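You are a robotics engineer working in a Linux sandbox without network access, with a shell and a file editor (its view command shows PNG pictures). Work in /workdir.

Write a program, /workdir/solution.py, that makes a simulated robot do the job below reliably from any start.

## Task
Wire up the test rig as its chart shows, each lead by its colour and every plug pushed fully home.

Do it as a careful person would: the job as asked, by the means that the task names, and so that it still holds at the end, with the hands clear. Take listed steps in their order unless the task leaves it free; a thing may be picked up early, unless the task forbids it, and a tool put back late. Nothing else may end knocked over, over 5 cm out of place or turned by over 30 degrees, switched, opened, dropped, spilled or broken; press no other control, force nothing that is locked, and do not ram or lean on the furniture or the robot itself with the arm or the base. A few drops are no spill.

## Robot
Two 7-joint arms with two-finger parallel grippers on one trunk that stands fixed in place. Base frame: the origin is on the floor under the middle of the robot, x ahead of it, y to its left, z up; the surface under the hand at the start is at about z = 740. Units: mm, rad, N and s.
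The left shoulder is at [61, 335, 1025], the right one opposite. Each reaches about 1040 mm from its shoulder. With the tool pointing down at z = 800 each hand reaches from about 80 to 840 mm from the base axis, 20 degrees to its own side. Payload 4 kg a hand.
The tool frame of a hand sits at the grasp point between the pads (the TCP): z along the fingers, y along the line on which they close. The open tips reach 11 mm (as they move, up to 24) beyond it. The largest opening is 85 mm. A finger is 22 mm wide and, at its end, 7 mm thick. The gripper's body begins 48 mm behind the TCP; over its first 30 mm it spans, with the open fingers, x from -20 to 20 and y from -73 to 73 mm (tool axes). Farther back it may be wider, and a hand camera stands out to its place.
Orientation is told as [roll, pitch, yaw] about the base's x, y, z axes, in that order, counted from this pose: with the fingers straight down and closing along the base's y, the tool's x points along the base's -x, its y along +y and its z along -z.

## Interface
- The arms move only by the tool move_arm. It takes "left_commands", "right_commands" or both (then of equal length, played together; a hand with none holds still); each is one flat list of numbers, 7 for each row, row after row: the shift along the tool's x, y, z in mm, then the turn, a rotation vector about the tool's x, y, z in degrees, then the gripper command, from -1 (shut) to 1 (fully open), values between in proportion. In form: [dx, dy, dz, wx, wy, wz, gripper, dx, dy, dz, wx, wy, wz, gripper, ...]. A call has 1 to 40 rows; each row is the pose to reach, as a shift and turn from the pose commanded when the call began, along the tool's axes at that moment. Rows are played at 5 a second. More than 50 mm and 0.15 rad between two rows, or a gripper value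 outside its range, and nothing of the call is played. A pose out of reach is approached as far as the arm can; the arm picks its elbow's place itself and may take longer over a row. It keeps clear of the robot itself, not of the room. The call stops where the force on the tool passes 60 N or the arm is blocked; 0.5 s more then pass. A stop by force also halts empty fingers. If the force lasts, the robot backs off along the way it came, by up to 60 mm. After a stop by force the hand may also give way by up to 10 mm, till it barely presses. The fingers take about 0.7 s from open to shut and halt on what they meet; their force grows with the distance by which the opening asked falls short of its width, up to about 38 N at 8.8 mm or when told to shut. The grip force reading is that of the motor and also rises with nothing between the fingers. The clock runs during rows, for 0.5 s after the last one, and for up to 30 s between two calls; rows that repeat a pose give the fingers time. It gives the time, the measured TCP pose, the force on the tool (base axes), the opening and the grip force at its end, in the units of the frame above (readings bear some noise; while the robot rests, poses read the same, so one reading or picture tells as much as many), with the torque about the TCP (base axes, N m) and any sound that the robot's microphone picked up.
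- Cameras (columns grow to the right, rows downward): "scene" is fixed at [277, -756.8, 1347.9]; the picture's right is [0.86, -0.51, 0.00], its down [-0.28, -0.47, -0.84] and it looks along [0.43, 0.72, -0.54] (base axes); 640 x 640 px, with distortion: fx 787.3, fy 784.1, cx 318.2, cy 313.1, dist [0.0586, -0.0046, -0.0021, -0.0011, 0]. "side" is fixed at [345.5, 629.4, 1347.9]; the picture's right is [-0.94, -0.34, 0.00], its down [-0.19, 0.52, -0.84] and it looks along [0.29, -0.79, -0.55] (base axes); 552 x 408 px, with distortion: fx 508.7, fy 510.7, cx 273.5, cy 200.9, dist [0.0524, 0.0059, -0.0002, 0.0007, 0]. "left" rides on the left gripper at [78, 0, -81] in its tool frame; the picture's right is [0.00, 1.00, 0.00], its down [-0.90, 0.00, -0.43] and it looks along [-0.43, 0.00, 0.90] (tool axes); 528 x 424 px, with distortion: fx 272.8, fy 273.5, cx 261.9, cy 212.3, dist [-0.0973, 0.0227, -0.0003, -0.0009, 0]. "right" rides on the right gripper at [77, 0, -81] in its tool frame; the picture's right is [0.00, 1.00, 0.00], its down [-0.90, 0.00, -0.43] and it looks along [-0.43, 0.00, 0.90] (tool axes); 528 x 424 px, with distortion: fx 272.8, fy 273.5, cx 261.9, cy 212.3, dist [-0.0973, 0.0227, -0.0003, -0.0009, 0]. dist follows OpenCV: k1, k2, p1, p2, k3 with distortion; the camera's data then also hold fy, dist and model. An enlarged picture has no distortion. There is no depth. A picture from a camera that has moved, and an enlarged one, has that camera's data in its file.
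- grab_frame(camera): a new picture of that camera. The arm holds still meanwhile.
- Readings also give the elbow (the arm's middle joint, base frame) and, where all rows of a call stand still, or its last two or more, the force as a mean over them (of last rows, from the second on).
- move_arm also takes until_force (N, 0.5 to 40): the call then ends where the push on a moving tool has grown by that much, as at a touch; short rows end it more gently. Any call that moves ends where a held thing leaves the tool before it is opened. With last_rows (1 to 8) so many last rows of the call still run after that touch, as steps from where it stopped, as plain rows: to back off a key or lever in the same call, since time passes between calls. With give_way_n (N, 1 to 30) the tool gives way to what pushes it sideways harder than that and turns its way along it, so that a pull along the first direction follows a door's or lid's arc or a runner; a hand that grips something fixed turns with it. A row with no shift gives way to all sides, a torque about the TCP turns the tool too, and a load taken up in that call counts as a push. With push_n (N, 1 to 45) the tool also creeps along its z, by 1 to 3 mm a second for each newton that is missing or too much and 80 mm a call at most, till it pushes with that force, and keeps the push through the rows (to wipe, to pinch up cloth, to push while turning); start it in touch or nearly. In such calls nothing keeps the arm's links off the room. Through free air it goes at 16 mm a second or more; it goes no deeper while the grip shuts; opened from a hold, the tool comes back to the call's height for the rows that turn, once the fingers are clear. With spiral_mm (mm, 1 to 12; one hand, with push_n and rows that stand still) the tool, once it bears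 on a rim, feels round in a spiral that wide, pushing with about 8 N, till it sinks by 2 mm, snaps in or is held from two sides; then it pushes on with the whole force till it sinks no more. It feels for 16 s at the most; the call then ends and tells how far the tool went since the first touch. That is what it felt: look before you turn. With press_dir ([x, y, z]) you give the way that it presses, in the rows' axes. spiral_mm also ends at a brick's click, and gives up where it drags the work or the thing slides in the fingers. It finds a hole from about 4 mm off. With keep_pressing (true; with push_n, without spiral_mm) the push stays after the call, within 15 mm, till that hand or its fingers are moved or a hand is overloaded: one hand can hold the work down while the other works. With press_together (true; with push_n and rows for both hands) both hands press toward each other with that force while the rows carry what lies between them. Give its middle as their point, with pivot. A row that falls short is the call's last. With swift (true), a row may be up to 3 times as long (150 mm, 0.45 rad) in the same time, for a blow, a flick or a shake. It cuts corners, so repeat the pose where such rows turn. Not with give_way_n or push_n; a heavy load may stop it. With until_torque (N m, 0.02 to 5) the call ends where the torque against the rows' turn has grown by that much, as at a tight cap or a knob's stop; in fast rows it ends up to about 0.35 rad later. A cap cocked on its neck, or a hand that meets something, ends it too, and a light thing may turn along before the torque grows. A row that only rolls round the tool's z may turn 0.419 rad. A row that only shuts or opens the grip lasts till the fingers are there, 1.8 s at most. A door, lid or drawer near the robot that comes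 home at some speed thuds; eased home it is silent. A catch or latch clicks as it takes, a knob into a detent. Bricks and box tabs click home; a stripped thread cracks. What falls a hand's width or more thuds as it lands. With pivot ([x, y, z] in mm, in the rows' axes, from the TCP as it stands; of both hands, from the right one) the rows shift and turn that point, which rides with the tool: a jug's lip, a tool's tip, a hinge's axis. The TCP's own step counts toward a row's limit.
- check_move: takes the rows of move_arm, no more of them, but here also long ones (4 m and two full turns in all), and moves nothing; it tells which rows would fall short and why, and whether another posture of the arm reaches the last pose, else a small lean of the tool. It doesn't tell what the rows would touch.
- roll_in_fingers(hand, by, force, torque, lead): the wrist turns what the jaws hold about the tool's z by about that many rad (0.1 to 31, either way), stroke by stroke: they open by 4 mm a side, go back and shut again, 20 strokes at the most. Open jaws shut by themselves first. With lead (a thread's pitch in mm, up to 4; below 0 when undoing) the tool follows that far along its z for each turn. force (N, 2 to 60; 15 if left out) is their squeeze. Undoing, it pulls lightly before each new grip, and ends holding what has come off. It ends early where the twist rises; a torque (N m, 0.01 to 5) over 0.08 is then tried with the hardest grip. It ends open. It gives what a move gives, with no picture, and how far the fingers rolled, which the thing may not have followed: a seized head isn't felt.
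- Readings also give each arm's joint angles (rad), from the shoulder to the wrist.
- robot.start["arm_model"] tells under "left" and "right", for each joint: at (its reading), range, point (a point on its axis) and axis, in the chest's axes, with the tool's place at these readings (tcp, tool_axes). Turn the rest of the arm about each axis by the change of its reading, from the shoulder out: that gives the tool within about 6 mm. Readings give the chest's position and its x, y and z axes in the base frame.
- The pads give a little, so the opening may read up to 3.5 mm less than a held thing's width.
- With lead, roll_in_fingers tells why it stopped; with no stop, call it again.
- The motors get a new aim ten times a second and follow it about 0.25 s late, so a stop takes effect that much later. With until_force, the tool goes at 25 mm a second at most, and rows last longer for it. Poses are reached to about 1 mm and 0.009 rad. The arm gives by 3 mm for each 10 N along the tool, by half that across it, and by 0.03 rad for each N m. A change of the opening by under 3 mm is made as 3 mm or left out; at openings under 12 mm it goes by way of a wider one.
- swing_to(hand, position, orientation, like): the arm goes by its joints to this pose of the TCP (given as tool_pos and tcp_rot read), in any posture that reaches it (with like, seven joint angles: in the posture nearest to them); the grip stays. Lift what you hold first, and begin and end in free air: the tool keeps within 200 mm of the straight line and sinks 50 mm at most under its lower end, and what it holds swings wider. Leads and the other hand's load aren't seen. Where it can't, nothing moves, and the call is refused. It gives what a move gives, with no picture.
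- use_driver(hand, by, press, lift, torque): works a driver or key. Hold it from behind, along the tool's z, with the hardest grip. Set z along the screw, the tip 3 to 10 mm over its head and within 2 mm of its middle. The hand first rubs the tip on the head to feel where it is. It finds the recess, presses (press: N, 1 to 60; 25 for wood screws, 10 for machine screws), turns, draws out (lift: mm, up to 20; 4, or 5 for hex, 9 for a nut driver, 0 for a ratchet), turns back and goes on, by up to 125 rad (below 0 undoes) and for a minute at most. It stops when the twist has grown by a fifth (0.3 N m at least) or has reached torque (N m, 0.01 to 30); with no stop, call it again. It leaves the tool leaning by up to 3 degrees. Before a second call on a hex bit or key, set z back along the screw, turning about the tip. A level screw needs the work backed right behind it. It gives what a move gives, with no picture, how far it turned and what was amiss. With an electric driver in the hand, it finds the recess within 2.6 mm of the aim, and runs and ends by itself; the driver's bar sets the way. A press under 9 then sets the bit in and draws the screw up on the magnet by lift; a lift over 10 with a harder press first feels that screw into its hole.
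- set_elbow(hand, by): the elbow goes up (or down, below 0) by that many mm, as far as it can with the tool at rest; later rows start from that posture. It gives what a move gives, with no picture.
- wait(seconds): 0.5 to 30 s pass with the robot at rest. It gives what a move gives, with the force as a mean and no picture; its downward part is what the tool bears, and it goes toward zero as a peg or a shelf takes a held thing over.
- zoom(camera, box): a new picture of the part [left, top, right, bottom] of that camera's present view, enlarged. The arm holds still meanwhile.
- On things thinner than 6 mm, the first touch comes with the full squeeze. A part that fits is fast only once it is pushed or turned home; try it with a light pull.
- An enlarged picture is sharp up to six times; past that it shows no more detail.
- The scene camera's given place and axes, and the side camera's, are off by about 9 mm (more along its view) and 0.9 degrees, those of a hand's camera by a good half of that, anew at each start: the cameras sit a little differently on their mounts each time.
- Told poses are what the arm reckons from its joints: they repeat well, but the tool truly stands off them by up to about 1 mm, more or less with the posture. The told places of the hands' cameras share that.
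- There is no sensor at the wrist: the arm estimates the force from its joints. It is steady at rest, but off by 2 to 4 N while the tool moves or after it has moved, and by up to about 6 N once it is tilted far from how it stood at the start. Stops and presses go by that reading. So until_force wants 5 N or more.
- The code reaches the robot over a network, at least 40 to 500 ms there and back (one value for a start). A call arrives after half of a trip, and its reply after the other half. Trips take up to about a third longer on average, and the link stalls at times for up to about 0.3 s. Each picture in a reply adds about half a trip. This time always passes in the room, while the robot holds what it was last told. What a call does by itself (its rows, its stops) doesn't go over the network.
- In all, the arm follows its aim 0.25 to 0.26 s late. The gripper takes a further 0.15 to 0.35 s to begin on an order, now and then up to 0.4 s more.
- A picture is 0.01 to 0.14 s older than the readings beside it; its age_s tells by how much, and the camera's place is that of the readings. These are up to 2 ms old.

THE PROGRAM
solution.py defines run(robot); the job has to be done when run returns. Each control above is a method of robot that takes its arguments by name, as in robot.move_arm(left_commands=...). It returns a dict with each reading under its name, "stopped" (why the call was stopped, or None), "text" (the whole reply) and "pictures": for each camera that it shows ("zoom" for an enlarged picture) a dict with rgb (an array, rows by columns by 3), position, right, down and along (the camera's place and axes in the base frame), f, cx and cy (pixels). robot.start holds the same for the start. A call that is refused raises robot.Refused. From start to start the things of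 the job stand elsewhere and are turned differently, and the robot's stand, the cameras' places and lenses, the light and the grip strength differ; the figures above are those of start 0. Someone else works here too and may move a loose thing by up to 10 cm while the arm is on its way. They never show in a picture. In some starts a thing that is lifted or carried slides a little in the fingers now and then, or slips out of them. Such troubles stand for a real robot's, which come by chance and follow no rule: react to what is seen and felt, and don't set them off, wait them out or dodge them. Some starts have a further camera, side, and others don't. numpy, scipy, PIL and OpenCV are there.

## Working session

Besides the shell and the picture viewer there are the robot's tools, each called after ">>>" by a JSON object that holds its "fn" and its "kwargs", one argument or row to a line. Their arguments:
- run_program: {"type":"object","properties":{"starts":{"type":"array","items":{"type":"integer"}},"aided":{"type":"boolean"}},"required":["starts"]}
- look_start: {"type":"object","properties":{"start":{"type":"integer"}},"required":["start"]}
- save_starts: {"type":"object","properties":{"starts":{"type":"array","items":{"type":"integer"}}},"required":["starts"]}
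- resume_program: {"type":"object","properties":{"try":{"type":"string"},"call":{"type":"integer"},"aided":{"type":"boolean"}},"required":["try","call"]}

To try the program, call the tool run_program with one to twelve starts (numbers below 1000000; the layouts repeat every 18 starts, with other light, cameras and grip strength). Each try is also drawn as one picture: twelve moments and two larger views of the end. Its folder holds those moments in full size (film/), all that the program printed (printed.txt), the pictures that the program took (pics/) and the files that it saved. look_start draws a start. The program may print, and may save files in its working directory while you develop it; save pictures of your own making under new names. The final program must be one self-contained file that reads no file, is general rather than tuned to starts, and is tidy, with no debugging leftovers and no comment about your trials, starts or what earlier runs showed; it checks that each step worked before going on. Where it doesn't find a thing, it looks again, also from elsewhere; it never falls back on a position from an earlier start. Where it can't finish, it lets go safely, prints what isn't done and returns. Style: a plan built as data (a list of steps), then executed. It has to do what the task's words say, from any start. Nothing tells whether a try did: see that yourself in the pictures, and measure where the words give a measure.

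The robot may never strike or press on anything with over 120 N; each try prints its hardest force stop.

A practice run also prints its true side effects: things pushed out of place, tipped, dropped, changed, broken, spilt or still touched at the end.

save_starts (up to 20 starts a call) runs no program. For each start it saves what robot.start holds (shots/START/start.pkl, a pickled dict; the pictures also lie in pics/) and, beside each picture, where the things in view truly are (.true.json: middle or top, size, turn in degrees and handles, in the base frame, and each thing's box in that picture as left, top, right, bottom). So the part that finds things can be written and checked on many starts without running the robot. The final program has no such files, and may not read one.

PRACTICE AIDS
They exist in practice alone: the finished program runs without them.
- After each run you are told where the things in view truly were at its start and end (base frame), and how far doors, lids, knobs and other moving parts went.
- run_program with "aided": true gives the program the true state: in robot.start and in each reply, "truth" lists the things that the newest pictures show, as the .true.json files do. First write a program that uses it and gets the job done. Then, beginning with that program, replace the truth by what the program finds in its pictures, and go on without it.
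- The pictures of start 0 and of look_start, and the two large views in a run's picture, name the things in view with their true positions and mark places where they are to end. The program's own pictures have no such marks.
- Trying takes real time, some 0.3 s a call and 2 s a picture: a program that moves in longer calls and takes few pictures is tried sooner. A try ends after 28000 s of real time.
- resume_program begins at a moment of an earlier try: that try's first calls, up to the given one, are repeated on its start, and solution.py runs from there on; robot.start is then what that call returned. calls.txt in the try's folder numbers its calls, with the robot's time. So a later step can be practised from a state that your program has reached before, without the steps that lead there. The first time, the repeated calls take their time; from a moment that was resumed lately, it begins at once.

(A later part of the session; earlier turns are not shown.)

```bash
cd /workdir/runs && grep -E "^\[|setback|held |pressed|MOVE|standing|snapped|!" 034_start1069/log.txt | grep -v take_stock | sed -n '/^\[545/,$p' | cut -c1-170 | head -70; grep -E "MOVE" 034_start1111/log.txt | cut -c1-260
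```

```text
[545 s c424 p115] lay_down purple [] w 25.9 11.3
[562 s c432 p116] pick_up purple [] w 25.9 25.7
      ! c438 ["stopped in row 10 (left hand): the force on the tool changed by as much as was asked; the commanded pose now lies on the row's line, as far along as the to
[581 s c442 p118] take_first purple [] w 1.2 25.7
[600 s c454 p121] take_second purple [] w 25.9 10.8
[623 s c471 p128] measure_plugs purple [] w 11.3 10.8
    held left corner [-3.4 -0.5  5.1] lean 56.0 agree ['39/60', '47/68'] err None
    held right corner [2.7 2.3 6.4] lean 56.4 agree ['38/59', '58/88'] err None
[626 s c476 p132] plug_in purple ['right'] w 11.3 10.8
    held right corner [1.2 2.  5.7] lean 54.8 agree ['33/59', '62/86'] err None
      ! c489 ['heard: snap']
    pressed True 7
[641 s c492 p135] plug_in purple ['left'] w 11.3 17.5
    held left corner [-2.6  0.4  5. ] lean 52.3 agree ['41/59', '26/37'] err None
      ! c507 ['heard: snap']
    pressed True 11
[659 s c510 p137] pick_up green [] w 18.0 17.5
      ! c511 ['heard: pop, thud']
      ! c516 ["stopped in row 10 (left hand): the force on the tool changed by as much as was asked; the commanded pose now lies on the row's line, as far along as the to
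[676 s c520 p139] take_first green [] w 0.7 23.5
setback: FORCED lay down
[689 s c529 p141] lay_down green [] w 25.7 11.3
[707 s c537 p142] pick_up green [] w 25.7 25.7
      ! c543 ["stopped in row 10 (left hand): the force on the tool changed by as much as was asked; the commanded pose now lies on the row's line, as far along as the to
[731 s c547 p144] take_first green [] w 0.7 25.7
[749 s c560 p148] take_second green [] w 25.7 11.3
[766 s c570 p151] measure_plugs green [] w 11.3 11.3
    held left corner [-1.1 -0.2  5.7] lean 54.1 agree ['47/63', '40/60'] err None
    held right corner [1.9 2.2 7.9] lean 51.7 agree ['40/64', '57/90'] err None
[769 s c575 p155] plug_in green ['right'] w 11.3 11.3
    held right corner [0.3 1.8 7.1] lean 48.1 agree ['41/61', '48/85'] err None
      ! c592 ['heard: snap']
    pressed True 11
[788 s c595 p158] plug_in green ['left'] w 11.3 17.5
    held left corner [-0.3  0.1  5.6] lean 50.3 agree ['53/65', '29/54'] err None
      ! c610 ['heard: snap']
    pressed True 11
[806 s c613 p160] inspect  [] w 17.5 17.5
    standing left ['pr 1.0', 'gr -1.6', 'gl 0.0']
    standing right ['pr 3.5', 'gr 0.0', 'gl -0.0']
    standing left ['br 0.2', 'bl -0.3', 'yr -0.2', 'yl 0.1', 'or -0.1', 'ol 0.2']
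    standing right ['br -0.6', 'bl -0.8', 'yr -0.3', 'yl 0.3', 'or 0.3', 'ol 0.6']
    standing left ['pr 1.0', 'gr -1.0', 'gl 0.0']
    standing right ['pr 2.7', 'gr -0.2', 'gl 0.0']
    standing left ['pr 0.4', 'gr -0.6', 'gl 0.0']
    standing right ['pr 2.1', 'gr -2.1']
setback: not every plug is home
[820 s c625 p168] unplug purple ['right'] w 17.5 17.5
    MOVE the right hand fell short of its aim unplug 1716 [('right', array([ 1.1, -2.3, -6.5]), 408, array([ 0.3,  1. , -0.8,  2. ,  2.1,  1.2,  0.7]))]
setback: the right hand fell short of its aim
    MOVE the right hand fell short of its aim let_go 1427 [('right', array([-0.6,  1.4,  6.2]), 384, array([ 0.3,  0.9, -0.8,  2.1,  2. ,  1.2,  0.7]))]
setback: the right hand fell short of its aim
[837 s c634 p168] unplug purple ['right'] w 17.5 25.7
    MOVE the right hand fell short of its aim unplug 1716 [('right', array([ 0.9, -1.5, -4.9]), 408, array([ 0.3,  1. , -0.8,  2. ,  2.1,  1.2,  0.7]))]
setback: the right hand fell short of its aim
[848 s c640 p168] unplug purple ['right'] w 17.5 25.7
      ! c642 ['heard: pop']
setback: there is no purple plug in controller RX
[865 s c650 p168] pick_up purple [] w 17.5 25.9
setback: the purple lead is not in sight
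[924 s c704 p196] pick_up purple [] w 23.5 22.8
setback: the purple lead lies where it can't be gripped
[937 s c714 p201] pick_up purple [] w 23.5 22.8
setback: the purple lead lies where it can't be gripped
[948 s c724 p206] pick_up purple [] w 23.5 22.8
setback: the purple lead lies where it can't be gripped
[959 s c734 p211] pick_up purple [] w 23.5 22.8
setback: the purple lead lies where it can't be gripped
[970 s c744 p216] pick_up purple [] w 23.5 22.8
setback: the purple lead lies where it can't be gripped
    MOVE the left hand fell short of its aim lay_down 1698 [('left', array([  -9.4, -107.4, -151.8]), 671, array([ 0.2,  1.1, -2. ,  0.9,  1.5,  2. ,  3.1]))]
    MOVE the left hand fell short of its aim lay_down 1698 [('left', array([  -8.6, -108.6, -157.8]), 671, array([ 0.2,  1.1, -2. ,  0.9,  1.5,  2. ,  3.1]))]
    MOVE the left hand fell short of its aim lay_down 1698 [('left', array([  -6. , -108.2, -164.7]), 672, array([ 0.2,  1.1, -2. ,  0.8,  1.5,  2.1,  3.1]))]
    MOVE the left hand fell short of its aim let_go 1427 [('left', array([-2.1,  4.5, 37.8]), 693, array([ 0.2,  1. , -2. ,  0.8,  1.5,  2.1,  3.1]))]
    MOVE the right hand fell short of its aim lay_down 1698 [('right', array([  -1.9,  103.5, -150.8]), 680, array([ 0.3,  1.1, -2. ,  0.8,  1.5,  2. ,  3.1]))]
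    MOVE the right hand fell short of its aim lay_down 1698 [('right', array([   2.2,   77.9, -156.8]), 666, array([ 0.3,  1.1, -2. ,  0.8,  1.5,  2.1,  3.1]))]
    MOVE the right hand fell short of its aim lay_down 1698 [('right', array([   4.9,   74.9, -163.8]), 665, array([ 0.3,  1. , -2. ,  0.8,  1.5,  2.1,  3.1]))]
    MOVE the right hand fell short of its aim let_go 1427 [('right', array([-0.8, -4.5, 37.7]), 703, array([ 0.3,  1. , -2. ,  0.8,  1.4,  2.1,  3.1]))]
```

```bash
cd /workdir; ls; ls src dev; wc -l src/*.py; cat dev/build.sh; cat dev/ed.py
```

```text
dev
pics
runs
shots
solution.py
src
start0
tmp
dev:
build.sh
c1.py
c2.py
cal0.pkl
e1.py
e2.py
e3.py
e4.py
e5.py
e6.py
e7.py
ed.py
final_029.py
hullv.py
kin.py
lg.sh
load.py
mont.py
mp.py
obs.pkl
s1.py
s2.py
st_pinch.py
t_board.py
t_col.py
t_dims.py
t_flip.py
t_fp.py
t_gap.py
t_geo.py
t_k2.py
t_k3.py
t_k4.py
t_k5.py
t_l3.py
t_lead.py
t_loop.py
t_many.py
t_p4.py
t_plug.py
t_plug2.py
t_plug3.py
t_rig.py
t_rig2.py
t_rig3.py
t_rig4.py
t_rig5.py
t_rigpick.py
t_ring2.py
t_ring3.py
t_ring4.py
t_ring5.py
t_st.py
t_top.py
t_tw.py
t_x.py
xh.py
xlib.py

src:
a_base.py
b_rig.py
c_chart.py
d_lead.py
e_plug.py
f_poses.py
g_job.py
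h_plan.py
y_dbg.py
y_fault.py
y_lay.py
z_elbow.py
z_hull.py
z_mech.py
z_peek.py
z_pinch.py
z_pinch2.py
z_survey.py
   454 src/a_base.py
   127 src/b_rig.py
    61 src/c_chart.py
   173 src/d_lead.py
   196 src/e_plug.py
   140 src/f_poses.py
   577 src/g_job.py
    75 src/h_plan.py
   102 src/y_dbg.py
    21 src/y_fault.py
     8 src/y_lay.py
    46 src/z_elbow.py
    35 src/z_hull.py
   119 src/z_mech.py
    26 src/z_peek.py
     9 src/z_pinch.py
    33 src/z_pinch2.py
    26 src/z_survey.py
  2228 total
#!/bin/sh
cd /workdir/src; cat [a-x]_*.py "$@" > ../solution.py
def sub(path, old, new):
    s=open(path).read(); assert s.count(old)==1,(path,old,s.count(old)); open(path,'w').write(s.replace(old,new))
def cut(path, start, end, new):
    s=open(path).read(); a=s.index(start); b=s.index(end,a) if end else len(s); open(path,'w').write(s[:a]+new+s[b:])
A,B,C,D,E,F,G,H,Y=['/workdir/src/'+n+'.py' for n in 'a_base b_rig c_chart d_lead e_plug f_poses g_job h_plan y_dbg'.split()]
```

```bash
cd /workdir; cat src/a_base.py src/f_poses.py
```

```text
"""Wire up the test rig as its chart shows, with two hands and their cameras.

Units are mm, N and degrees. A pose is a 4 x 4 matrix in the base frame.
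"""
from collections import Counter

import cv2
import numpy as np
from scipy.ndimage import binary_fill_holes, gaussian_filter1d
from scipy.optimize import least_squares
from scipy.sparse import coo_matrix
from scipy.sparse.csgraph import dijkstra
from scipy.spatial import cKDTree
from scipy.spatial.transform import Rotation

# --------------------------------------------------------------------------
# What the robot and the parts are like
# --------------------------------------------------------------------------

HANDS = ("left", "right")
OTHER = {"left": "right", "right": "left"}
SIDE = {"left": 1.0, "right": -1.0}
TABLE_Z = 740.0
UP = np.array([0.0, 0.0, 1.0])

PAD_CORNER = np.array([11.0, 0.0, 24.0])  # tool frame, on the camera's side
POSTURE = (-0.4, 0.9, -1.65, 1.45, 1.0, 1.6, 2.1)  # joint angles: elbow out, fingers down
LENS = np.array([77.5, 0.0, -81.0])  # tool frame
LENS_AXES = np.array([[0, 1, 0], [-0.902, 0, -0.431], [-0.431, 0, 0.902]])
LENS_F, LENS_CENTRE, LENS_SIZE = 273.0, np.array([262.0, 212.0]), np.array([528, 424])

# Balls (x, y, z, radius) that cover a hand with its fingers nearly shut.
HAND_BALLS = np.array(
    [(0, side * y, z, radius) for side in (1, -1) for y, z, radius in
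     ((8, 13, 15), (12, -8, 16), (24, -30, 22), (37, -52, 22), (47, -72, 22), (22, -90, 25))]
    + [(0, 0, -65, 25), (0, 0, -125, 42), (0, 0, -165, 42), (0, 0, -210, 42), (0, 0, -260, 48), (0, 0, -310, 55),
       (78, 0, -98, 22), (52, 0, -115, 15), (62, 28, -158, 26), (62, -28, -158, 26), (-42, 0, -107, 28)], float)
SHOULDER, WRIST = np.array([61.0, 335.0, 1025.0]), np.array([0.0, 0.0, -310.0])

# The rig's frame lies in the controller's socket B: x to the rear, y to the left.
SOCKETS = {
    "motor A": (28.1, -89.3, 29.8),
    "motor B": (0.1, -89.3, 29.8),
    "motor C": (-27.9, -89.3, 29.8),
    "controller A": (28.0, 0.0, 0.0),
    "controller B": (0.0, 0.0, 0.0),
    "controller C": (-28.0, 0.0, 0.0),
    "controller RX": (-22.1, 54.3, 0.0),
    "receiver CH2": (-35.2, 121.6, -15.9),
    "receiver CH1": (-35.2, 151.7, -15.9),
    "servo IN": (40.0, 167.7, 14.2),
}
SLOTS = ("controller RX", "receiver CH2", "receiver CH1", "servo IN")
RIG_HEIGHT = 49.2  # of the rig's frame over the table
BOARD_Z = -39.0
BOARD_X, BOARD_Y = (-80.0, 70.0), (-135.0, 195.0)

# Hue, its spread, and the saturation from which a pixel counts.
COLOURS = {
    "blue": (224.0, 14.0, 0.38),
    "yellow": (47.0, 7.0, 0.52),
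    "orange": (20.0, 6.5, 0.56),
    "green": (140.0, 26.0, 0.32),
    "purple": (266.0, 17.0, 0.32),
}
WOOD = (32.0, 7.0, 0.36)
BRASS = (31.0, 12.0, 0.42)


class Trouble(Exception):
    """A step did not do what it should."""


# --------------------------------------------------------------------------
# Geometry
# --------------------------------------------------------------------------

def pose(rotation=None, position=(0, 0, 0)):
    result = np.eye(4)
    if rotation is not None:
        result[:3, :3] = rotation
    result[:3, 3] = position
    return result


def turn(axis, degrees):
    return Rotation.from_euler(axis, degrees, degrees=True).as_matrix()


def spin(vector):
    return Rotation.from_rotvec(vector).as_matrix()


def spin_of(rotation):
    return Rotation.from_matrix(rotation).as_rotvec()


def carry(frame, points):
    """Points given in a frame, told in the frame's parent."""
    return np.asarray(points, float) @ frame[:3, :3].T + frame[:3, 3]


def inverse(frame):
    return pose(frame[:3, :3].T, -frame[:3, :3].T @ frame[:3, 3])


def shifted(frame, shift):
    return pose(frame[:3, :3], frame[:3, 3] + shift)


def backed(tool, distance):
    return shifted(tool, -distance * tool[:3, 2])


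def about(point, yaw):
    """A turn about the upright line through a point."""
    return pose(turn("z", yaw), point - turn("z", yaw) @ point)


def between(first, second, share):
    step = spin_of(first[:3, :3].T @ second[:3, :3])
    return pose(first[:3, :3] @ spin(share * step), first[:3, 3] + share * (second[:3, 3] - first[:3, 3]))


def unit(vector):
    return vector / np.linalg.norm(vector, axis=-1, keepdims=True)


def heading(vector):
    return np.degrees(np.arctan2(vector[1], vector[0]))


def wrap(angle, period=360.0):
    return (angle + period / 2) % period - period / 2


def angle_between(first, second):
    """The turn from one pose to another."""
    return np.degrees(np.arccos(np.clip(((first[:3, :3] * second[:3, :3]).sum() - 1) / 2, -1, 1)))


def grid(*axes):
    return np.stack(np.meshgrid(*axes, indexing="ij"), -1).astype(float)


def aim(yaw, lean=0.0, roll=0.0):
    """Fingers down and turned by yaw; the wrist leans to the camera's side and rolls to the right."""
    return turn("z", yaw) @ turn("x", roll) @ turn("y", -lean) @ np.diag([-1.0, 1.0, -1.0])


def tool_at(rotation, point, offset=PAD_CORNER):
    """The tool pose that brings a point of the tool to a point of the room."""
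    return pose(rotation, np.asarray(point, float) - rotation @ offset)


def tool_seeing(rotation, point, distance, angle=10.0):
    """The tool pose whose camera has a point that far off, clear of the fingers."""
    sight = np.array([-np.sin(np.radians(angle)), 0.0, np.cos(np.radians(angle))])
    return tool_at(rotation, point, LENS + distance * sight)


def hands_gap(first, second):
    """The room between two hands at these tool poses."""
    centres = carry(first, HAND_BALLS[:, :3])[:, None] - carry(second, HAND_BALLS[:, :3])
    return (np.linalg.norm(centres, axis=-1) - HAND_BALLS[:, 3, None] - HAND_BALLS[:, 3]).min()


def strides(now, goal, step, swing):
    """How many steps of that many mm and degrees lead from poses to poses, both given by hand."""
    need = max(max(np.linalg.norm((goal[hand] - now[hand])[:3, 3]) / step, angle_between(now[hand], goal[hand]) / swing)
               for hand in goal)
    return int(np.ceil(need - 1e-3))


def passing_gap(now, goal):
    """The least room between the hands on the straight way from poses to poses."""
    return min(hands_gap(*(between(now[hand], goal[hand], share) for hand in HANDS))
               for share in np.linspace(0, 1, strides(now, goal, 20.0, 5.0) + 1))


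def detours(now, goal):
    """Poses at which the hands may pause to get past each other, the plainest first."""
    for apart in (0, 20, 40, 65):
        for shares in ((0.5, 0.5), (0, 1), (1, 0), (0, 0.5), (0.5, 0), (0, 0), (1, 1)):
            left, right = (between(now[hand], goal[hand], share) for hand, share in zip(HANDS, shares))
            away = apart * unit((carry(left, [0, 0, -100]) - carry(right, [0, 0, -100])) * [1, 1, 0])
            yield {"left": shifted(left, away), "right": shifted(right, -away)}


def shoulder(hand):
    return SHOULDER * [1, SIDE[hand], 1]


def stretch(hand, tool):
    """How far the wrist is from the shoulder."""
    return np.linalg.norm(carry(tool, WRIST) - shoulder(hand))


def eased(hand, tool, least=275.0):
    """A pose, set more upright if that is needed to keep the wrist so far from the shoulder."""
    axis = unit(np.cross(UP, tool[:3, 2]) + 1e-9)
    trials = (pose(spin(axis * angle) @ tool[:3, :3], tool[:3, 3]) for angle in np.radians(np.arange(0, 41, 2)))
    return next((trial for trial in trials if stretch(hand, trial) >= least), tool)


# --------------------------------------------------------------------------
# Pictures
# --------------------------------------------------------------------------

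class Camera:
    """What has been learnt of a hand's camera: its seat and its white."""

    def __init__(self):
        self.seat = np.eye(4)
        self.white = None

    def learn_white(self, rgb):
        pixels = rgb.reshape(-1, 3).astype(np.float32)
        top, low = pixels.max(1), pixels.min(1)
        pale = (top > np.percentile(top, 55)) & (low > 0.62 * top)
        self.white = np.median(pixels[pale if pale.any() else top > 0], axis=0)


class View:
    """A picture with its geometry, and the tools as they stood."""

    def __init__(self, picture, hand, camera, tools, widths):
        self.hand, self.camera, self.tools, self.widths = hand, camera, tools, widths
        self.rgb = picture["rgb"]
        self.size = np.array(self.rgb.shape[1::-1])
        self.told = pose(np.array([picture[k] for k in ("right", "down", "along")]).T, picture["position"])
        self.focal = np.array([picture["f"], picture.get("fy", picture["f"])], float)
        self.centre = np.array([picture["cx"], picture["cy"]], float)
        self.dist = np.array(picture.get("dist", np.zeros(5)), float)
        self.cache = {}

    @property
    def frame(self):
        return self.told @ self.camera.seat

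    @property
    def eye(self):
        return self.frame[:3, 3]

    def project(self, points, seat=None):
        frame = self.frame if seat is None else self.told @ seat
        local = (np.asarray(points, float) - frame[:3, 3]) @ frame[:3, :3]
        flat = local[..., :2] / np.maximum(local[..., 2:], 1e-3)
        if self.dist.any():
            square = np.minimum((flat ** 2).sum(-1, keepdims=True), 2.5)
            flat = flat * (1 + self.dist[0] * square + self.dist[1] * square ** 2)
        return self.centre + self.focal * flat

    def scale(self, point):
        """Pixels for a millimetre at a point."""
        return self.focal[0] / max((point - self.eye) @ self.frame[:3, 2], 1.0)

    def holds(self, pixels, margin=0):
        return ((pixels >= margin) & (pixels <= self.size - 1 - margin)).all(-1)

    def hsv(self):
        if "hsv" not in self.cache:
            smooth = cv2.GaussianBlur(self.rgb.astype(np.float32), (0, 0), 1.0 if self.focal[0] > 600 else 0.6)
            self.cache["hsv"] = cv2.cvtColor((smooth + 1) / self.camera.white, cv2.COLOR_RGB2HSV)
        return self.cache["hsv"]

    def tone(self):
        """The colours on a scale where dark and light edges count about alike."""
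        if "tone" not in self.cache:
            smooth = cv2.GaussianBlur(self.rgb.astype(np.float32), (0, 0), 0.9)
            self.cache["tone"] = np.sqrt((smooth + 6) / self.camera.white)
        return self.cache["tone"]

    def likeness(self, colour):
        """For each pixel, from 0 to 1, how well it fits a colour."""
        if colour not in self.cache:
            hue, spread, least = colour
            h, s, v = cv2.split(self.hsv())
            near = np.exp(-0.5 * (wrap(h - hue) / spread / 1.25) ** 4)
            self.cache[colour] = (near * ramp(s, least, 0.1) * ramp(v, 0.07, 0.04)).astype(np.float32)
        return self.cache[colour]

    def read(self, image, points):
        """The values that an image of this view has at points of the room."""
        return sample(image, self.project(points))


def ramp(values, middle, half):
    return np.clip((values - middle + half) / (2 * half), 0.0, 1.0)


def sample(image, pixels):
    """Bilinear values at pixels of any shape; zero outside the image."""
    flat = np.clip(pixels.reshape(-1, 2), -9, 9999).astype(np.float32)
    count = len(flat)
    flat = np.vstack([flat, np.zeros((-count % 1024, 2), np.float32)]).reshape(-1, 1024, 2)
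    values = cv2.remap(image, flat, None, cv2.INTER_LINEAR, borderMode=cv2.BORDER_CONSTANT)
    return values.reshape(-1, *image.shape[2:])[:count].reshape(pixels.shape[:-1] + image.shape[2:])


def disc(radius):
    size = 2 * int(round(radius)) + 1
    return cv2.getStructuringElement(cv2.MORPH_ELLIPSE, (size, size))


# --------------------------------------------------------------------------
# The arms
# --------------------------------------------------------------------------

class Arms:
    """Moves both hands by poses, and keeps their latest readings."""

    def __init__(self, robot):
        self.robot = robot
        self.readings = dict(robot.start)
        self.cameras = {hand: Camera() for hand in HANDS}
        self.commanded = {hand: self.tool(hand) for hand in HANDS}
        self.opening = {hand: min(85.0, self.width(hand)) for hand in HANDS}
        self.heard = ""

    def tool(self, hand):
        angles = Rotation.from_euler("xyz", self.readings[hand + "_tcp_rot"]).as_matrix()
        return pose(angles @ aim(0), self.readings[hand + "_tool_pos"])

    def width(self, hand):
        return float(self.readings[hand + "_grip_width"])

    def force(self, hand):
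        return np.array(self.readings[hand + "_ft_force"], float)

    def note(self, reply):
        self.readings.update(reply)
        self.heard += " ".join(line for line in reply.get("text", "").splitlines() if "heard" in line)
        return reply

    def rows(self, hand, poses):
        back, numbers = inverse(self.commanded[hand]), []
        for target in poses:
            step = back @ target
            numbers += [*step[:3, 3], *np.degrees(spin_of(step[:3, :3])), self.opening[hand] / 42.5 - 1]
        return [float(number) for number in numbers]

    def play(self, tracks, **options):
        """One call: a list of poses for each hand. Returns why it stopped."""
        commands = {hand + "_commands": self.rows(hand, track) for hand, track in tracks.items()}
        reply = self.note(self.robot.move_arm(**commands, **options))
        for hand, track in tracks.items():
            self.commanded[hand] = self.tool(hand) if reply["stopped"] else track[-1]
        return reply["stopped"]

    def tracks(self, waypoints, step):
        hands = [hand for hand in HANDS if any(hand in waypoint for waypoint in waypoints)]
        now = {hand: self.commanded[hand] for hand in hands}
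        tracks = {hand: [] for hand in hands}
        for waypoint in waypoints:
            goal = {**now, **waypoint}
            count = strides(now, goal, step, 7.5) or int(waypoint is waypoints[-1])
            for hand in hands:
                tracks[hand] += [between(now[hand], goal[hand], (k + 1) / count) for k in range(count)]
            now = goal
        return tracks

    def route(self, waypoints):
        """The waypoints, with a detour wherever the hands would touch."""
        now, route = self.commanded, []
        for waypoint in waypoints:
            waypoint = {hand: eased(hand, tool) for hand, tool in waypoint.items()}
            goal = {**now, **waypoint}
            least = min(hands_gap(*now.values()) - 2.0, hands_gap(*goal.values()) - 2.0, 4.0)
            if hands_gap(*goal.values()) < min(hands_gap(*now.values()) - 3.0, 0.0):
                raise Trouble("the hands would touch")
            if passing_gap(now, goal) < least:
                pause = next((pause for pause in detours(now, goal)
                              if passing_gap(now, pause) > least and passing_gap(pause, goal) > least), None)
                if pause is None:
                    raise Trouble("the hands can't get past each other")
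                route, waypoint = route + [pause], goal
            now, route = goal, route + [waypoint]
        return route

    def move(self, *waypoints, step=40.0, rest=0):
        """Go through waypoints, each a dict of poses by hand, in free air."""
        tracks = {hand: track + track[-1:] * rest for hand, track in self.tracks(self.route(waypoints), step).items()}
        for hand in tracks:
            self.spread_elbow(hand)
        for first in range(0, len(next(iter(tracks.values()))), 40):
            stopped = self.play({hand: track[first:first + 40] for hand, track in tracks.items()})
            if not stopped and max(map(self.lag, tracks)) > 5.0:
                stopped = self.play({hand: [self.commanded[hand]] * 2 for hand in tracks})
            short = [hand for hand in tracks if self.lag(hand) > 5.0]
            for hand in tracks:
                if (rest or short) and np.linalg.norm(self.force(hand)) < 12.0:
                    self.commanded[hand] = self.tool(hand)
            if stopped or short:
                raise Trouble(stopped or "the %s hand fell short of its aim" % short[0])

    def reaches(self, hand, *poses):
        reply = self.robot.check_move(**{hand + "_commands": self.rows(hand, poses)})
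        return "would fall short" not in reply["text"]

    def swing(self, hand, target):
        """Go to a pose by the joints, into the posture that the work is done in."""
        angles = Rotation.from_matrix(target[:3, :3] @ aim(0).T).as_euler("xyz")
        self.note(self.robot.swing_to(hand=hand, position=target[:3, 3].tolist(), orientation=angles.tolist(),
                                      like=list(POSTURE)))
        self.commanded[hand] = self.tool(hand)

    def joints(self, hand):
        return np.array(self.readings[hand + "_joint angles"])

    def in_posture(self, hand):
        return (np.abs(self.joints(hand) - POSTURE) < 1.5).all()

    def spread_elbow(self, hand):
        """Keep the elbow out to the side, where neither wrist nor shoulder flips over or runs to its end."""
        tool, elbow = self.tool(hand), np.array(self.readings[hand + "_elbow"]) - shoulder(hand)
        axis = unit(carry(tool, WRIST) - shoulder(hand))
        spoke = elbow - axis * (elbow @ axis)
        best = np.linalg.norm(spoke) * unit(UP - axis * axis[2])[2] * np.cos(np.radians(72))
        drop = min(spoke[2] - best, 280 * (1.85 - self.joints(hand)[5]))
        if drop > 55 and tool[2, 3] > TABLE_Z + 160 and self.in_posture(hand):
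            self.note(self.robot.set_elbow(hand=hand, by=-float(drop)))

    def lag(self, hand):
        gap = inverse(self.commanded[hand]) @ self.tool(hand)
        return max(np.linalg.norm(gap[:3, 3]), 100 * np.linalg.norm(spin_of(gap[:3, :3])))

    def grip(self, hand, opening):
        self.opening[hand] = opening
        self.play({hand: [self.commanded[hand]] * 3})
        return self.width(hand)

    def view(self, hand, picture):
        camera = self.cameras[hand]
        if camera.white is None:
            camera.learn_white(picture["rgb"])
        return View(picture, hand, camera, {h: self.tool(h) for h in HANDS}, {h: self.width(h) for h in HANDS})

    def look(self, hand):
        return self.view(hand, self.note(self.robot.grab_frame(camera=hand))["pictures"][hand])

    def zoom(self, hand, points, margin):
        """An enlarged picture that holds these points with a margin in mm."""
        lens = self.tool(hand) @ pose(LENS_AXES.T, LENS) @ self.cameras[hand].seat
        local = carry(inverse(lens), np.atleast_2d(points))
        depth = np.maximum(local[:, 2:], 30.0)
        pixels, pad = LENS_CENTRE + LENS_F * local[:, :2] / depth, LENS_F * margin / depth
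        low, high = (pixels - pad).min(0), (pixels + pad).max(0)
        half = LENS_SIZE / 2 * np.clip(((high - low) / LENS_SIZE).max(), 1 / 6, 1.0)
        middle = np.clip((low + high) / 2, half, LENS_SIZE - half)
        box = [int(round(value)) for value in (*(middle - half), *(middle + half))]
        return self.view(hand, self.note(self.robot.zoom(camera=hand, box=box))["pictures"]["zoom"])


# --------------------------------------------------------------------------
# Where the hands go
# --------------------------------------------------------------------------

HUB = np.array([555.0, 0.0, 1010.0])  # where plugs pass from hand to hand, in free air
TRAVEL_Z = 960.0
OPEN, SHUT = 26.0, 0.15
STRETCH = (295.0, 700.0)
CROWDED = 60.0  # the cost of a grip whose fingers would land on another cord


def inward(hand, degrees):
    """The yaw that points a hand's fingers toward the other side."""
    return -SIDE[hand] * degrees


def rest_pose(hand):
    return pose(aim(inward(hand, 12), 22), [500, SIDE[hand] * 260, 1020])


def overview_pose(hand, shift=(0, 0, 0)):
    return pose(aim(0, 5), np.add((520, 190, 1040), shift) * [1, SIDE[hand], 1])


def raised(tool):
    return shifted(tool, UP * max(0.0, TRAVEL_Z - tool[2, 3]))


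def alone_at(hand, tool):
    """Poses for both hands: one at work, the other at rest and out of its way."""
    other = OTHER[hand]
    for out in (0, 80, 160):
        rest = shifted(rest_pose(other), [0, SIDE[other] * out, 0])
        if min(hands_gap(rest, tool), hands_gap(rest, raised(tool))) > 45:
            break
    return {hand: tool, other: rest}


def within_reach(hand, *tools):
    return all(STRETCH[0] < stretch(hand, tool) < STRETCH[1] for tool in tools)


def grip_on(kind, lean=50.0):
    """The tool's pose in a plug's frame: the pads on its body, clear of its front."""
    return tool_at(aim(0, lean), [0.5, 0.0, 6.5 if kind.flat else 7.5])


def in_front(grip, plug):
    """Where the fingers come in. A plug that sticks out sideways has a hook in its cord, which they must pass."""
    return grip @ pose(None, [18 * ramp(np.degrees(np.arccos(np.clip(plug[2, 2], -1, 1))), 42, 10), 0, 0])


def squared(held):
    """A plug's pose in the tool's frame, once the pads have centred it and set it straight."""
    axis, across = unit(held[:3, 2] * [1, 0, 1]), np.array([0.0, 1.0, 0.0])
    return pose(np.stack([np.cross(across, axis), across, axis], 1), held[:3, 3] * [1, 0, 1])


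def holds_well(kind, held):
    """Whether the pads have enough of a plug, and leave its front free."""
    tool = inverse(held)
    ahead, _, height = carry(tool, PAD_CORNER)
    lean = np.arctan2(tool[0, 2], -tool[2, 2])
    covered = kind.length - height - (ahead / np.tan(lean) if ahead > 0 else -ahead * np.tan(lean))
    return height > 2.0 and covered > 3.8 and 20 < np.degrees(lean) < 64


class Room:
    """The rig, its wiring and the chart, as points that the hands keep away from."""

    def __init__(self, rig, chart, wired):
        blocks = [(BOARD_X, BOARD_Y, (BOARD_Z, BOARD_Z))] + [zip(c.min(0), c.max(0)) for c in HOUSINGS.values()]
        for names in wired:
            ends = np.array([SOCKETS[name] for name in names])
            blocks.append(zip(ends.min(0) - [15, 8, 0], ends.max(0) + [15, 8, 90]))
        points = [carry(rig, box(*[np.linspace(low, high, int((high - low) / 8) + 2) for low, high in block]))
                  for block in blocks]
        face = grid(np.arange(-210, 211, 10), np.arange(0, 301, 10)).reshape(-1, 2)
        self.points = np.vstack(points + [carry(chart, on_chart(face))])
        self.trees = {}

    def gap(self, tool, floor=0.0):
        """The room between a hand and all that is higher than a floor."""
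        floor = 4 * round(floor / 4)
        if floor not in self.trees:
            self.trees[floor] = cKDTree(self.points[self.points[:, 2] > floor])
        return (self.trees[floor].query(carry(tool, HAND_BALLS[:, :3]))[0] - HAND_BALLS[:, 3]).min()


def cord_grips(line, others, room):
    """Ways to pinch a lying cord, as cost, hand, tool pose and how far that is from the cord's middle.

    Near the bend and clear of all else is best.
    """
    middle, grips = len(line) // 2, []
    outward = unit(2 * line[middle] - line[middle - 40] - line[middle + 40] + 1e-6)
    out = line[middle - 20:middle + 21] @ outward
    bend = middle - 20 + int(round(np.nonzero(out > out.max() - 3)[0].mean()))
    for index in range(35 + (bend - 35) % 6, len(line) - 35, 6):
        spot, along = line[index] - UP * (CORD_Z - TABLE_Z), unit(line[index + 8] - line[index - 8])
        strangers = np.vstack([others, line[:index - 35], line[index + 35:]])
        slants = [(30, 0), (15, 0)] + [(20, roll) for roll in (20, -20, 32, -32) if spot[2] > TABLE_Z + 16]
        for yaw in (heading(along), heading(-along)):
            near = np.abs((strangers - spot) @ turn("z", yaw))
            crowded = ((near[:, 0] < 17) & (near[:, 1] < 24)).sum() > 1
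            for lean, roll in slants if abs(yaw) < 125 and abs(along[2]) < 0.6 else ():
                tool = tool_at(aim(yaw, lean, roll), spot - turn("z", yaw)[:, 0])
                cost = abs(index - bend) + (30 - lean) / 3 + abs(roll) + max(0, abs(yaw) - 55) / 2 + CROWDED * crowded
                if room.gap(tool, spot[2] + 5) > 2:
                    grips += [(cost + max(0, inward(hand, yaw) - 45) + max(0, 60 - SIDE[hand] * spot[1]) / 8,
                               hand, tool, abs(index - middle)) for hand in HANDS if within_reach(hand, tool)]
    return sorted(grips, key=lambda grip: grip[0])


def plug_grips(hand, kind, plug, yaw, lean):
    """Tool poses that take a hanging plug from about a heading, each with a cost for how ill it fits the plug."""
    easy = pose(upright(yaw)) @ grip_on(kind, lean)
    tilt = np.cross(plug[:3, 2], UP)
    tilt = unit(tilt + 1e-9) * np.arccos(np.clip(plug[2, 2], -1, 1))
    if kind.flat:
        faces = [(plug[:3, :3] @ turn("z", side + slack), 1.2 * abs(slack))
                 for side in (0, 180) for slack in (0, -10, 10, -22, 22)]
    else:
        faces = [(upright(yaw + inward(hand, more), plug[:3, 2]), 0.0) for more in (0, 10, 20, -12, -25, -45)]
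    for face, misfit in faces:
        for righted in np.radians([0, 10, 20]):
            frame = pose(spin(tilt * min(1.0, righted / np.linalg.norm(tilt + 1e-9))) @ face, plug[:3, 3])
            for more in (0, 6, -6):
                tool = frame @ grip_on(kind, lean + more)
                awkward = 1.5 * max(0.0, angle_between(tool, easy) - 35)
                yield misfit + np.degrees(righted) + abs(more) + awkward, tool


def watch_poses(hand, point, room, other):
    """Poses from which an empty hand sees a point of the rig from low down and from its own side."""
    tools = [tool_seeing(aim(inward(hand, yaw), lean), point, distance, angle)
             for distance in (330, 290, 390) for lean, angle in ((40, 28), (30, 28)) for yaw in (38, 48, 28)]
    return [tool for tool in tools if within_reach(hand, tool) and room.gap(tool) > 20 and hands_gap(tool, other) > 25]
```

```bash
cd /workdir; cat src/h_plan.py; cat src/y_lay.py src/y_dbg.py src/y_fault.py
```

```text
# --------------------------------------------------------------------------
# The plan: a list of steps, each an action with its arguments
# --------------------------------------------------------------------------

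def failures(job, lead):
    return sum(count for step, count in job.failures.items() if lead in step)


def steps_for(job, lead):
    """The steps that are left for a lead."""
    if lead.in_hand() and (lead.afresh or lead.in_the_way or not job.surveyed or failures(job, lead) >= GIVE_UP):
        return [(Job.lay_down, lead)]
    if lead.in_the_way and job.surveyed and job.failures[Job.pick_up, lead] < PATIENCE:
        return [(Job.pick_up, lead), (Job.lay_down, lead)]
    if len(lead.home) == 2 or not job.surveyed or failures(job, lead) >= GIVE_UP:
        return []
    if lead.home and lead.held:
        return [(Job.plug_in, lead, *lead.held)]
    if lead.home and lead.loose:
        return [(Job.unplug, lead, *lead.loose), (Job.plug_in, lead, *lead.loose)]
    if lead.held:
        steps = [(Job.take_second, lead)] * (len(lead.held) < 2)
    elif lead.home or lead.loose:
        steps = [(Job.unplug, lead, max(lead.home | lead.loose)), (Job.take_second, lead)]
    else:
        steps = [(Job.pick_up, lead)] * (not lead.by_cord) + [(Job.take_first, lead), (Job.take_second, lead)]
    return steps + [(Job.measure_plugs, lead), (Job.plug_in, lead, "right"), (Job.plug_in, lead, "left")]


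def make_plan(job):
    """All steps that are left, as far as they can be told now."""
    def worth_trying(action):
        return [(action,)] if job.failures[action,] <= PATIENCE else []

    if job.upset and job.failures[Job.take_stock,] < GIVE_UP:
        return [(Job.take_stock,)]
    plan = []
    for lead in sorted(job.leads, key=lambda lead: not lead.in_hand()):
        steps = steps_for(job, lead)
        if (Job.lay_down, lead) in steps:
            return steps
        plan += steps
    if not job.surveyed:
        plan = worth_trying(Job.survey_rig)
    elif not job.leads:
        plan = worth_trying(Job.read_wiring)
    elif plan or not job.inspected:
        plan += worth_trying(Job.inspect)
    return plan or ([] if job.clear else worth_trying(Job.stand_clear))


def execute(job, plan):
    for job.step in plan:
        action, *arguments = job.step
        action(job, *arguments)


def run(robot):
    """Carry out the plan, and after each setback plan anew from what has been reached."""
    job = Job(robot)
    while plan := make_plan(job):
        try:
            execute(job, plan)
        except (Trouble, robot.Refused, ValueError, IndexError, cv2.error) as trouble:
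            print("setback:", trouble)
            job.failures[job.step] += 1
            job.upset = True
            if len(job.step) > 1 and job.retry % PATIENCE == 0:
                job.step[1].afresh = job.step[1].in_hand()
    missing = ["%s lead at %s" % (lead.colour, lead.sockets[hand])
               for lead in job.leads for hand in HANDS if hand not in lead.home]
    if missing or not job.leads:
        print("not done:", ", ".join(missing) or "the rig and its chart were not made out")
    else:
        print("done: all leads are plugged in as the chart shows")

LAID = set()
def _second(self, lead, _old=Job.take_second):
    if lead.colour not in LAID and lead.colour != 'yellow':
        LAID.add(lead.colour); lead.afresh = True
        raise Trouble('FORCED lay down')
    return _old(self, lead)
Job.take_second = _second
import pickle, functools, traceback
np.set_printoptions(precision=1, suppress=True, linewidth=200)
DBG = dict(n=0, step='', job=None, calls=0)
def _L():
    st = DBG['job'].step
    return st[1] if st and len(st) > 1 else None
def _t(): return DBG['job'].arms.readings['time_s']
def keep(name, v, extra=None):
    pickle.dump(dict(extra=extra, pic=dict(rgb=v.rgb, right=v.told[:3,0], down=v.told[:3,1], along=v.told[:3,2], position=v.told[:3,3], f=v.focal[0], fy=v.focal[1], cx=v.centre[0], cy=v.centre[1], dist=v.dist), hand=v.hand, tools=v.tools, widths=v.widths, white=v.camera.white, seat=v.camera.seat), open(name + '.pkl', 'wb'))
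    return v
def tplugs(a, colour):
    return [(np.array(t['centre']), t['yaw'], t['tilt']) for t in a.readings.get('truth', []) if t['name'] == colour + ' plug']
def notes(a):
    return [l[:260] for l in a.readings.get('text', '').split('\n') if not l.startswith(('left_', 'right_', 'chest', 'time')) and 'joints allow' not in l]
def _view(self, hand, picture, _old=Arms.view):
    v = _old(self, hand, picture); DBG['n'] += 1; job = DBG['job']; c = _L().colour if _L() else ''
    return keep('%03d_%s_%s_%s' % (DBG['n'], c, DBG['step'], hand), v, dict(truth=tplugs(self, c), colour=c, rig=job.rig, chart=job.chart, held=dict(_L().held) if _L() else None, sockets=_L().sockets if _L() else None))
Arms.view = _view
def _note(self, reply, _old=Arms.note):
    r = _old(self, reply); DBG['calls'] += 1
    for h in HANDS:
        q = np.array(self.readings[h + '_joint angles']); R = np.array(self.robot.start['arm_model'][h]['range']); m = np.minimum(q - R[:, 0], R[:, 1] - q); m[1] = min(m[1], q[1]); m[5] = min(m[5], q[5])
        DBG.setdefault('m' + h, []).append((float(round(m.min(), 2)), int(m.argmin()) + 1)); DBG.setdefault('e' + h, []).append(round(self.readings[h + '_elbow'][2]))
    n = [l for l in notes(self) if l and not l.startswith(('stops so far', 'Picture', 'picture'))]
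    if n and (reply.get('stopped') or 'heard' in reply.get('text', '') or 'reach' in reply.get('text', '')): print('      ! c%d' % DBG['calls'], n)
    if DBG.get('press') and DBG['press'] in _L().held:
        job, hand = DBG['job'], DBG['press']; lead = _L(); p = self.tool(hand) @ lead.held[hand]; s = job.seat_of(lead, hand)
        DBG.setdefault('log', []).append(('        tip', (carry(p, lead.kind.tip) - s[:3, 3]).round(2), 'rot', np.degrees(spin_of(p[:3, :3] @ s[:3, :3].T)), 'F', self.force(hand), 'cmd', self.commanded[hand][:3, 3] - self.tool(hand)[:3, 3], self.width(hand)))
    return r
Arms.note = _note
def _init(self, robot, _old=Job.__init__):
    _old(self, robot); DBG['job'] = self
Job.__init__ = _init
def _wrap(name, top):
    old = getattr(Job, name)
    @functools.wraps(old)
    def f(self, *a, **k):
        if top:
            DBG['step'] = name.replace('_', '') + ''.join(x[0].upper() for x in a if isinstance(x, str))
            print('[%.0f s c%d p%d] %s %s %s' % (_t(), DBG['calls'], DBG['n'], name, _L().colour if _L() else '', [x for x in a if isinstance(x, str)]), 'w', self.arms.width('left'), self.arms.width('right'))
        if name == 'press': DBG['press'] = a[1]
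        if name == 'settle': DBG['press'] = a[0]
        try: r = old(self, *a, **k)
        finally: DBG['press'] = None
        if name == 'press':
            log = DBG.pop('log', [])
            for l in (log if not r else [log[max(0, len(log) - 3)], log[-1]]): print(*l)
            print('    pressed', r, len(log))
        if name == 'standing': print('    standing', a[1].hand, ['%s%s %.1f' % (l.colour[0], h[0], v) for (l, h), v in r.items()])
        if name == 'choose_grip': print('    choice', 'FACE %d' % heading(r[0][:3, 0]) if r[0] is not None else '', 'tool z', r[1][:3, 2] * 100, 'yaw %d' % heading(np.cross(r[1][:3, 1], UP)))
        if top: print('    margins', [(min(DBG.pop('m' + h, [9])), min(DBG.pop('e' + h, [9]))) for h in HANDS])
        if name == 'fit_held' and r is not None:
            t = inverse(r) @ self.arms.tool(a[1]); tr = min(tplugs(self.arms, a[0].colour), key=lambda p: np.linalg.norm(p[0] - r[:3, 3]), default=None)
            print('    held', a[1], 'corner', carry(t, PAD_CORNER), 'lean %.1f' % np.degrees(np.arctan2(t[0, 2], -t[2, 2])), 'agree', DBG['agree'], 'err', tr and carry(r, [0, 0, 5.5]) - tr[0])
        elif name == 'fit_held': print('    held NONE', DBG['agree'])
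        if name == 'survey_rig': print('    rig', self.rig[:3, 3], heading(self.rig[:3, 0]))
        return r
    setattr(Job, name, f)
for _n in dir(Job):
    if _n in ('survey_rig', 'read_wiring', 'pick_up', 'take_first', 'take_second', 'measure_plugs', 'plug_in', 'inspect', 'take_stock', 'stand_clear', 'lay_down', 'unplug', 'push_home', 'relocate_rig', 'drag_clear'): _wrap(_n, True)
    if _n in ('press', 'settle', 'fit_held', 'socket_views', 'standing', 'choose_grip'): _wrap(_n, False)
def fit_plug(*a, _old=fit_plug, **k):
    r = _old(*a, **k); DBG['agree'] = ['%d/%d' % (x.sum(), len(x)) for x in r[1]]; return r
def find_plugs(view, colour, kind, guess, reach, _old=find_plugs):
    r = _old(view, colour, kind, guess, reach); tr = tplugs(DBG['job'].arms, colour); R = turn('z', heading(guess[:3, 0])).T
    print('    p%d plugs' % DBG['n'], [(R @ (p[:3, 3] - guess[:3, 3]), 'tilt', R @ p[:3, 2] * 57, 'yaw %d' % wrap(heading(p[:3, 0]) - heading(guess[:3, 0])), 'err', min((R @ (carry(p, [0, 0, 5.5]) - t[0]) for t in tr), key=np.linalg.norm, default=None)) for p in r], 'true', [R @ (t[0] - guess[:3, 3] - [0, 0, 5.5]) for t in tr] if len(r) < 1 else '')
    return r
def cord_shift(*a, _old=cord_shift):
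    r = _old(*a); print('    cord shift', r, 'at', a[2].mean(0)); return r
def cord_grips(*a, _old=cord_grips):
    r = _old(*a); print('    line', len(a[0]), 'z', a[0][::30, 2].round(), 'grips', [(round(c), h[0], round(heading(-t[:3, 0])), o) for c, h, t, o in r[:3]]); return r
def find_rings(view, rig, reach, names=SOCKETS, least=0.68, _old=find_rings):
    r = _old(view, rig, reach, names, least)
    if len(names) == 1: print('    ring', view.hand, [((p - view.project(carry(rig, SOCKETS[n]))) / view.scale(carry(rig, SOCKETS[n]))) for n, p in r.items()])
    return r
def detours(*a, _old=detours):
    print('    DETOUR'); return _old(*a)
def _spread(self, hand, _old=Arms.spread_elbow):
    n, z, T = DBG['calls'], self.readings[hand + '_elbow'][2], self.tool(hand); _old(self, hand)
    if DBG['calls'] > n: print('    elbow', hand, z, '->', self.readings[hand + '_elbow'][2], (self.tool(hand) - T)[:3, 3], self.joints(hand))
Arms.spread_elbow = _spread
def _grip(self, hand, opening, _old=Arms.grip):
    w = _old(self, hand, opening); print('    grip', hand, opening, '->', w, 'corner', carry(self.tool(hand), PAD_CORNER)); return w
Arms.grip = _grip
def _lag(self, hand, _old=Arms.lag):
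    r = _old(self, hand); DBG.setdefault('lag', []).append(r); return r
Arms.lag = _lag
def _move(self, *w, _old=Arms.move, **k):
    try: return _old(self, *w, **k)
    except Trouble as e:
        print('    MOVE', e, traceback.extract_stack()[-2].name, traceback.extract_stack()[-2].lineno, [(h, w[-1][h][:3, 3] - self.tool(h)[:3, 3], round(stretch(h, w[-1][h])), np.array(self.readings[h + '_joint angles'])) for h in w[-1]]); raise
Arms.move = _move

def execute(job, plan, _old=execute):
    try: _old(job, plan)
    except (ValueError, IndexError, cv2.error): traceback.print_exc(file=__import__('sys').stdout); raise
    except Exception as e: DBG.setdefault('setbacks', []).append('%.0fs %s: %s' % (_t(), DBG['step'], str(e)[:70])); raise
def run(robot, _old=run):
    import sys; out = sys.stdout; sys.stdout = open('log.txt', 'w', buffering=1)
    try: _old(robot)
    finally: sys.stdout = out
    print(open('log.txt').read().splitlines()[-1][:200]); print('SETBACKS', len(DBG.get('setbacks', [])), *DBG.get('setbacks', [])[:8], sep='\n  '); print('HOME', [len(l.home) for l in DBG['job'].leads], 'lag', np.percentile(DBG['lag'], [50, 90, 100]))

import os
START = int(os.getcwd().split('start')[-1]) if 'start' in os.getcwd() else 0
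FAULTS = [('takefirst', 1, 'holder'), ('measureplugs', 1, 'left'), ('pluginR', 2, 'right'), ('pluginL', 1, 'left'), ('takesecond', 1, 'holder'),
          ('pluginR', 2, 'left'), ('measureplugs', 1, 'right'), ('pickup', 2, 'holder')]
FIRED = set(); CNT = Counter()
def _fmove(self, *w, _old=Arms.move, **k):
    _old(self, *w, **k)
    lead = _L()
    if lead is None or not lead.in_hand() or lead.colour in FIRED or lead.in_the_way: return
    i = DBG['job'].leads.index(lead)
    if (i + START) % 2 and i < 3: return
    step, n, hand = FAULTS[(START + 3 * i) % len(FAULTS)]
    if DBG['step'] != step: return
    CNT[lead.colour] += 1
    if CNT[lead.colour] < n: return
    FIRED.add(lead.colour)
    if hand == 'holder': hand = lead.by_cord or next(iter(lead.held))
    self.opening[hand] = 20.0; self.play({hand: [self.commanded[hand]] * 6}); self.opening[hand] = 0; self.play({hand: [self.commanded[hand]] * 4})
    raise Trouble('FAULT %s %s' % (lead.colour, hand))
Arms.move = _fmove
```

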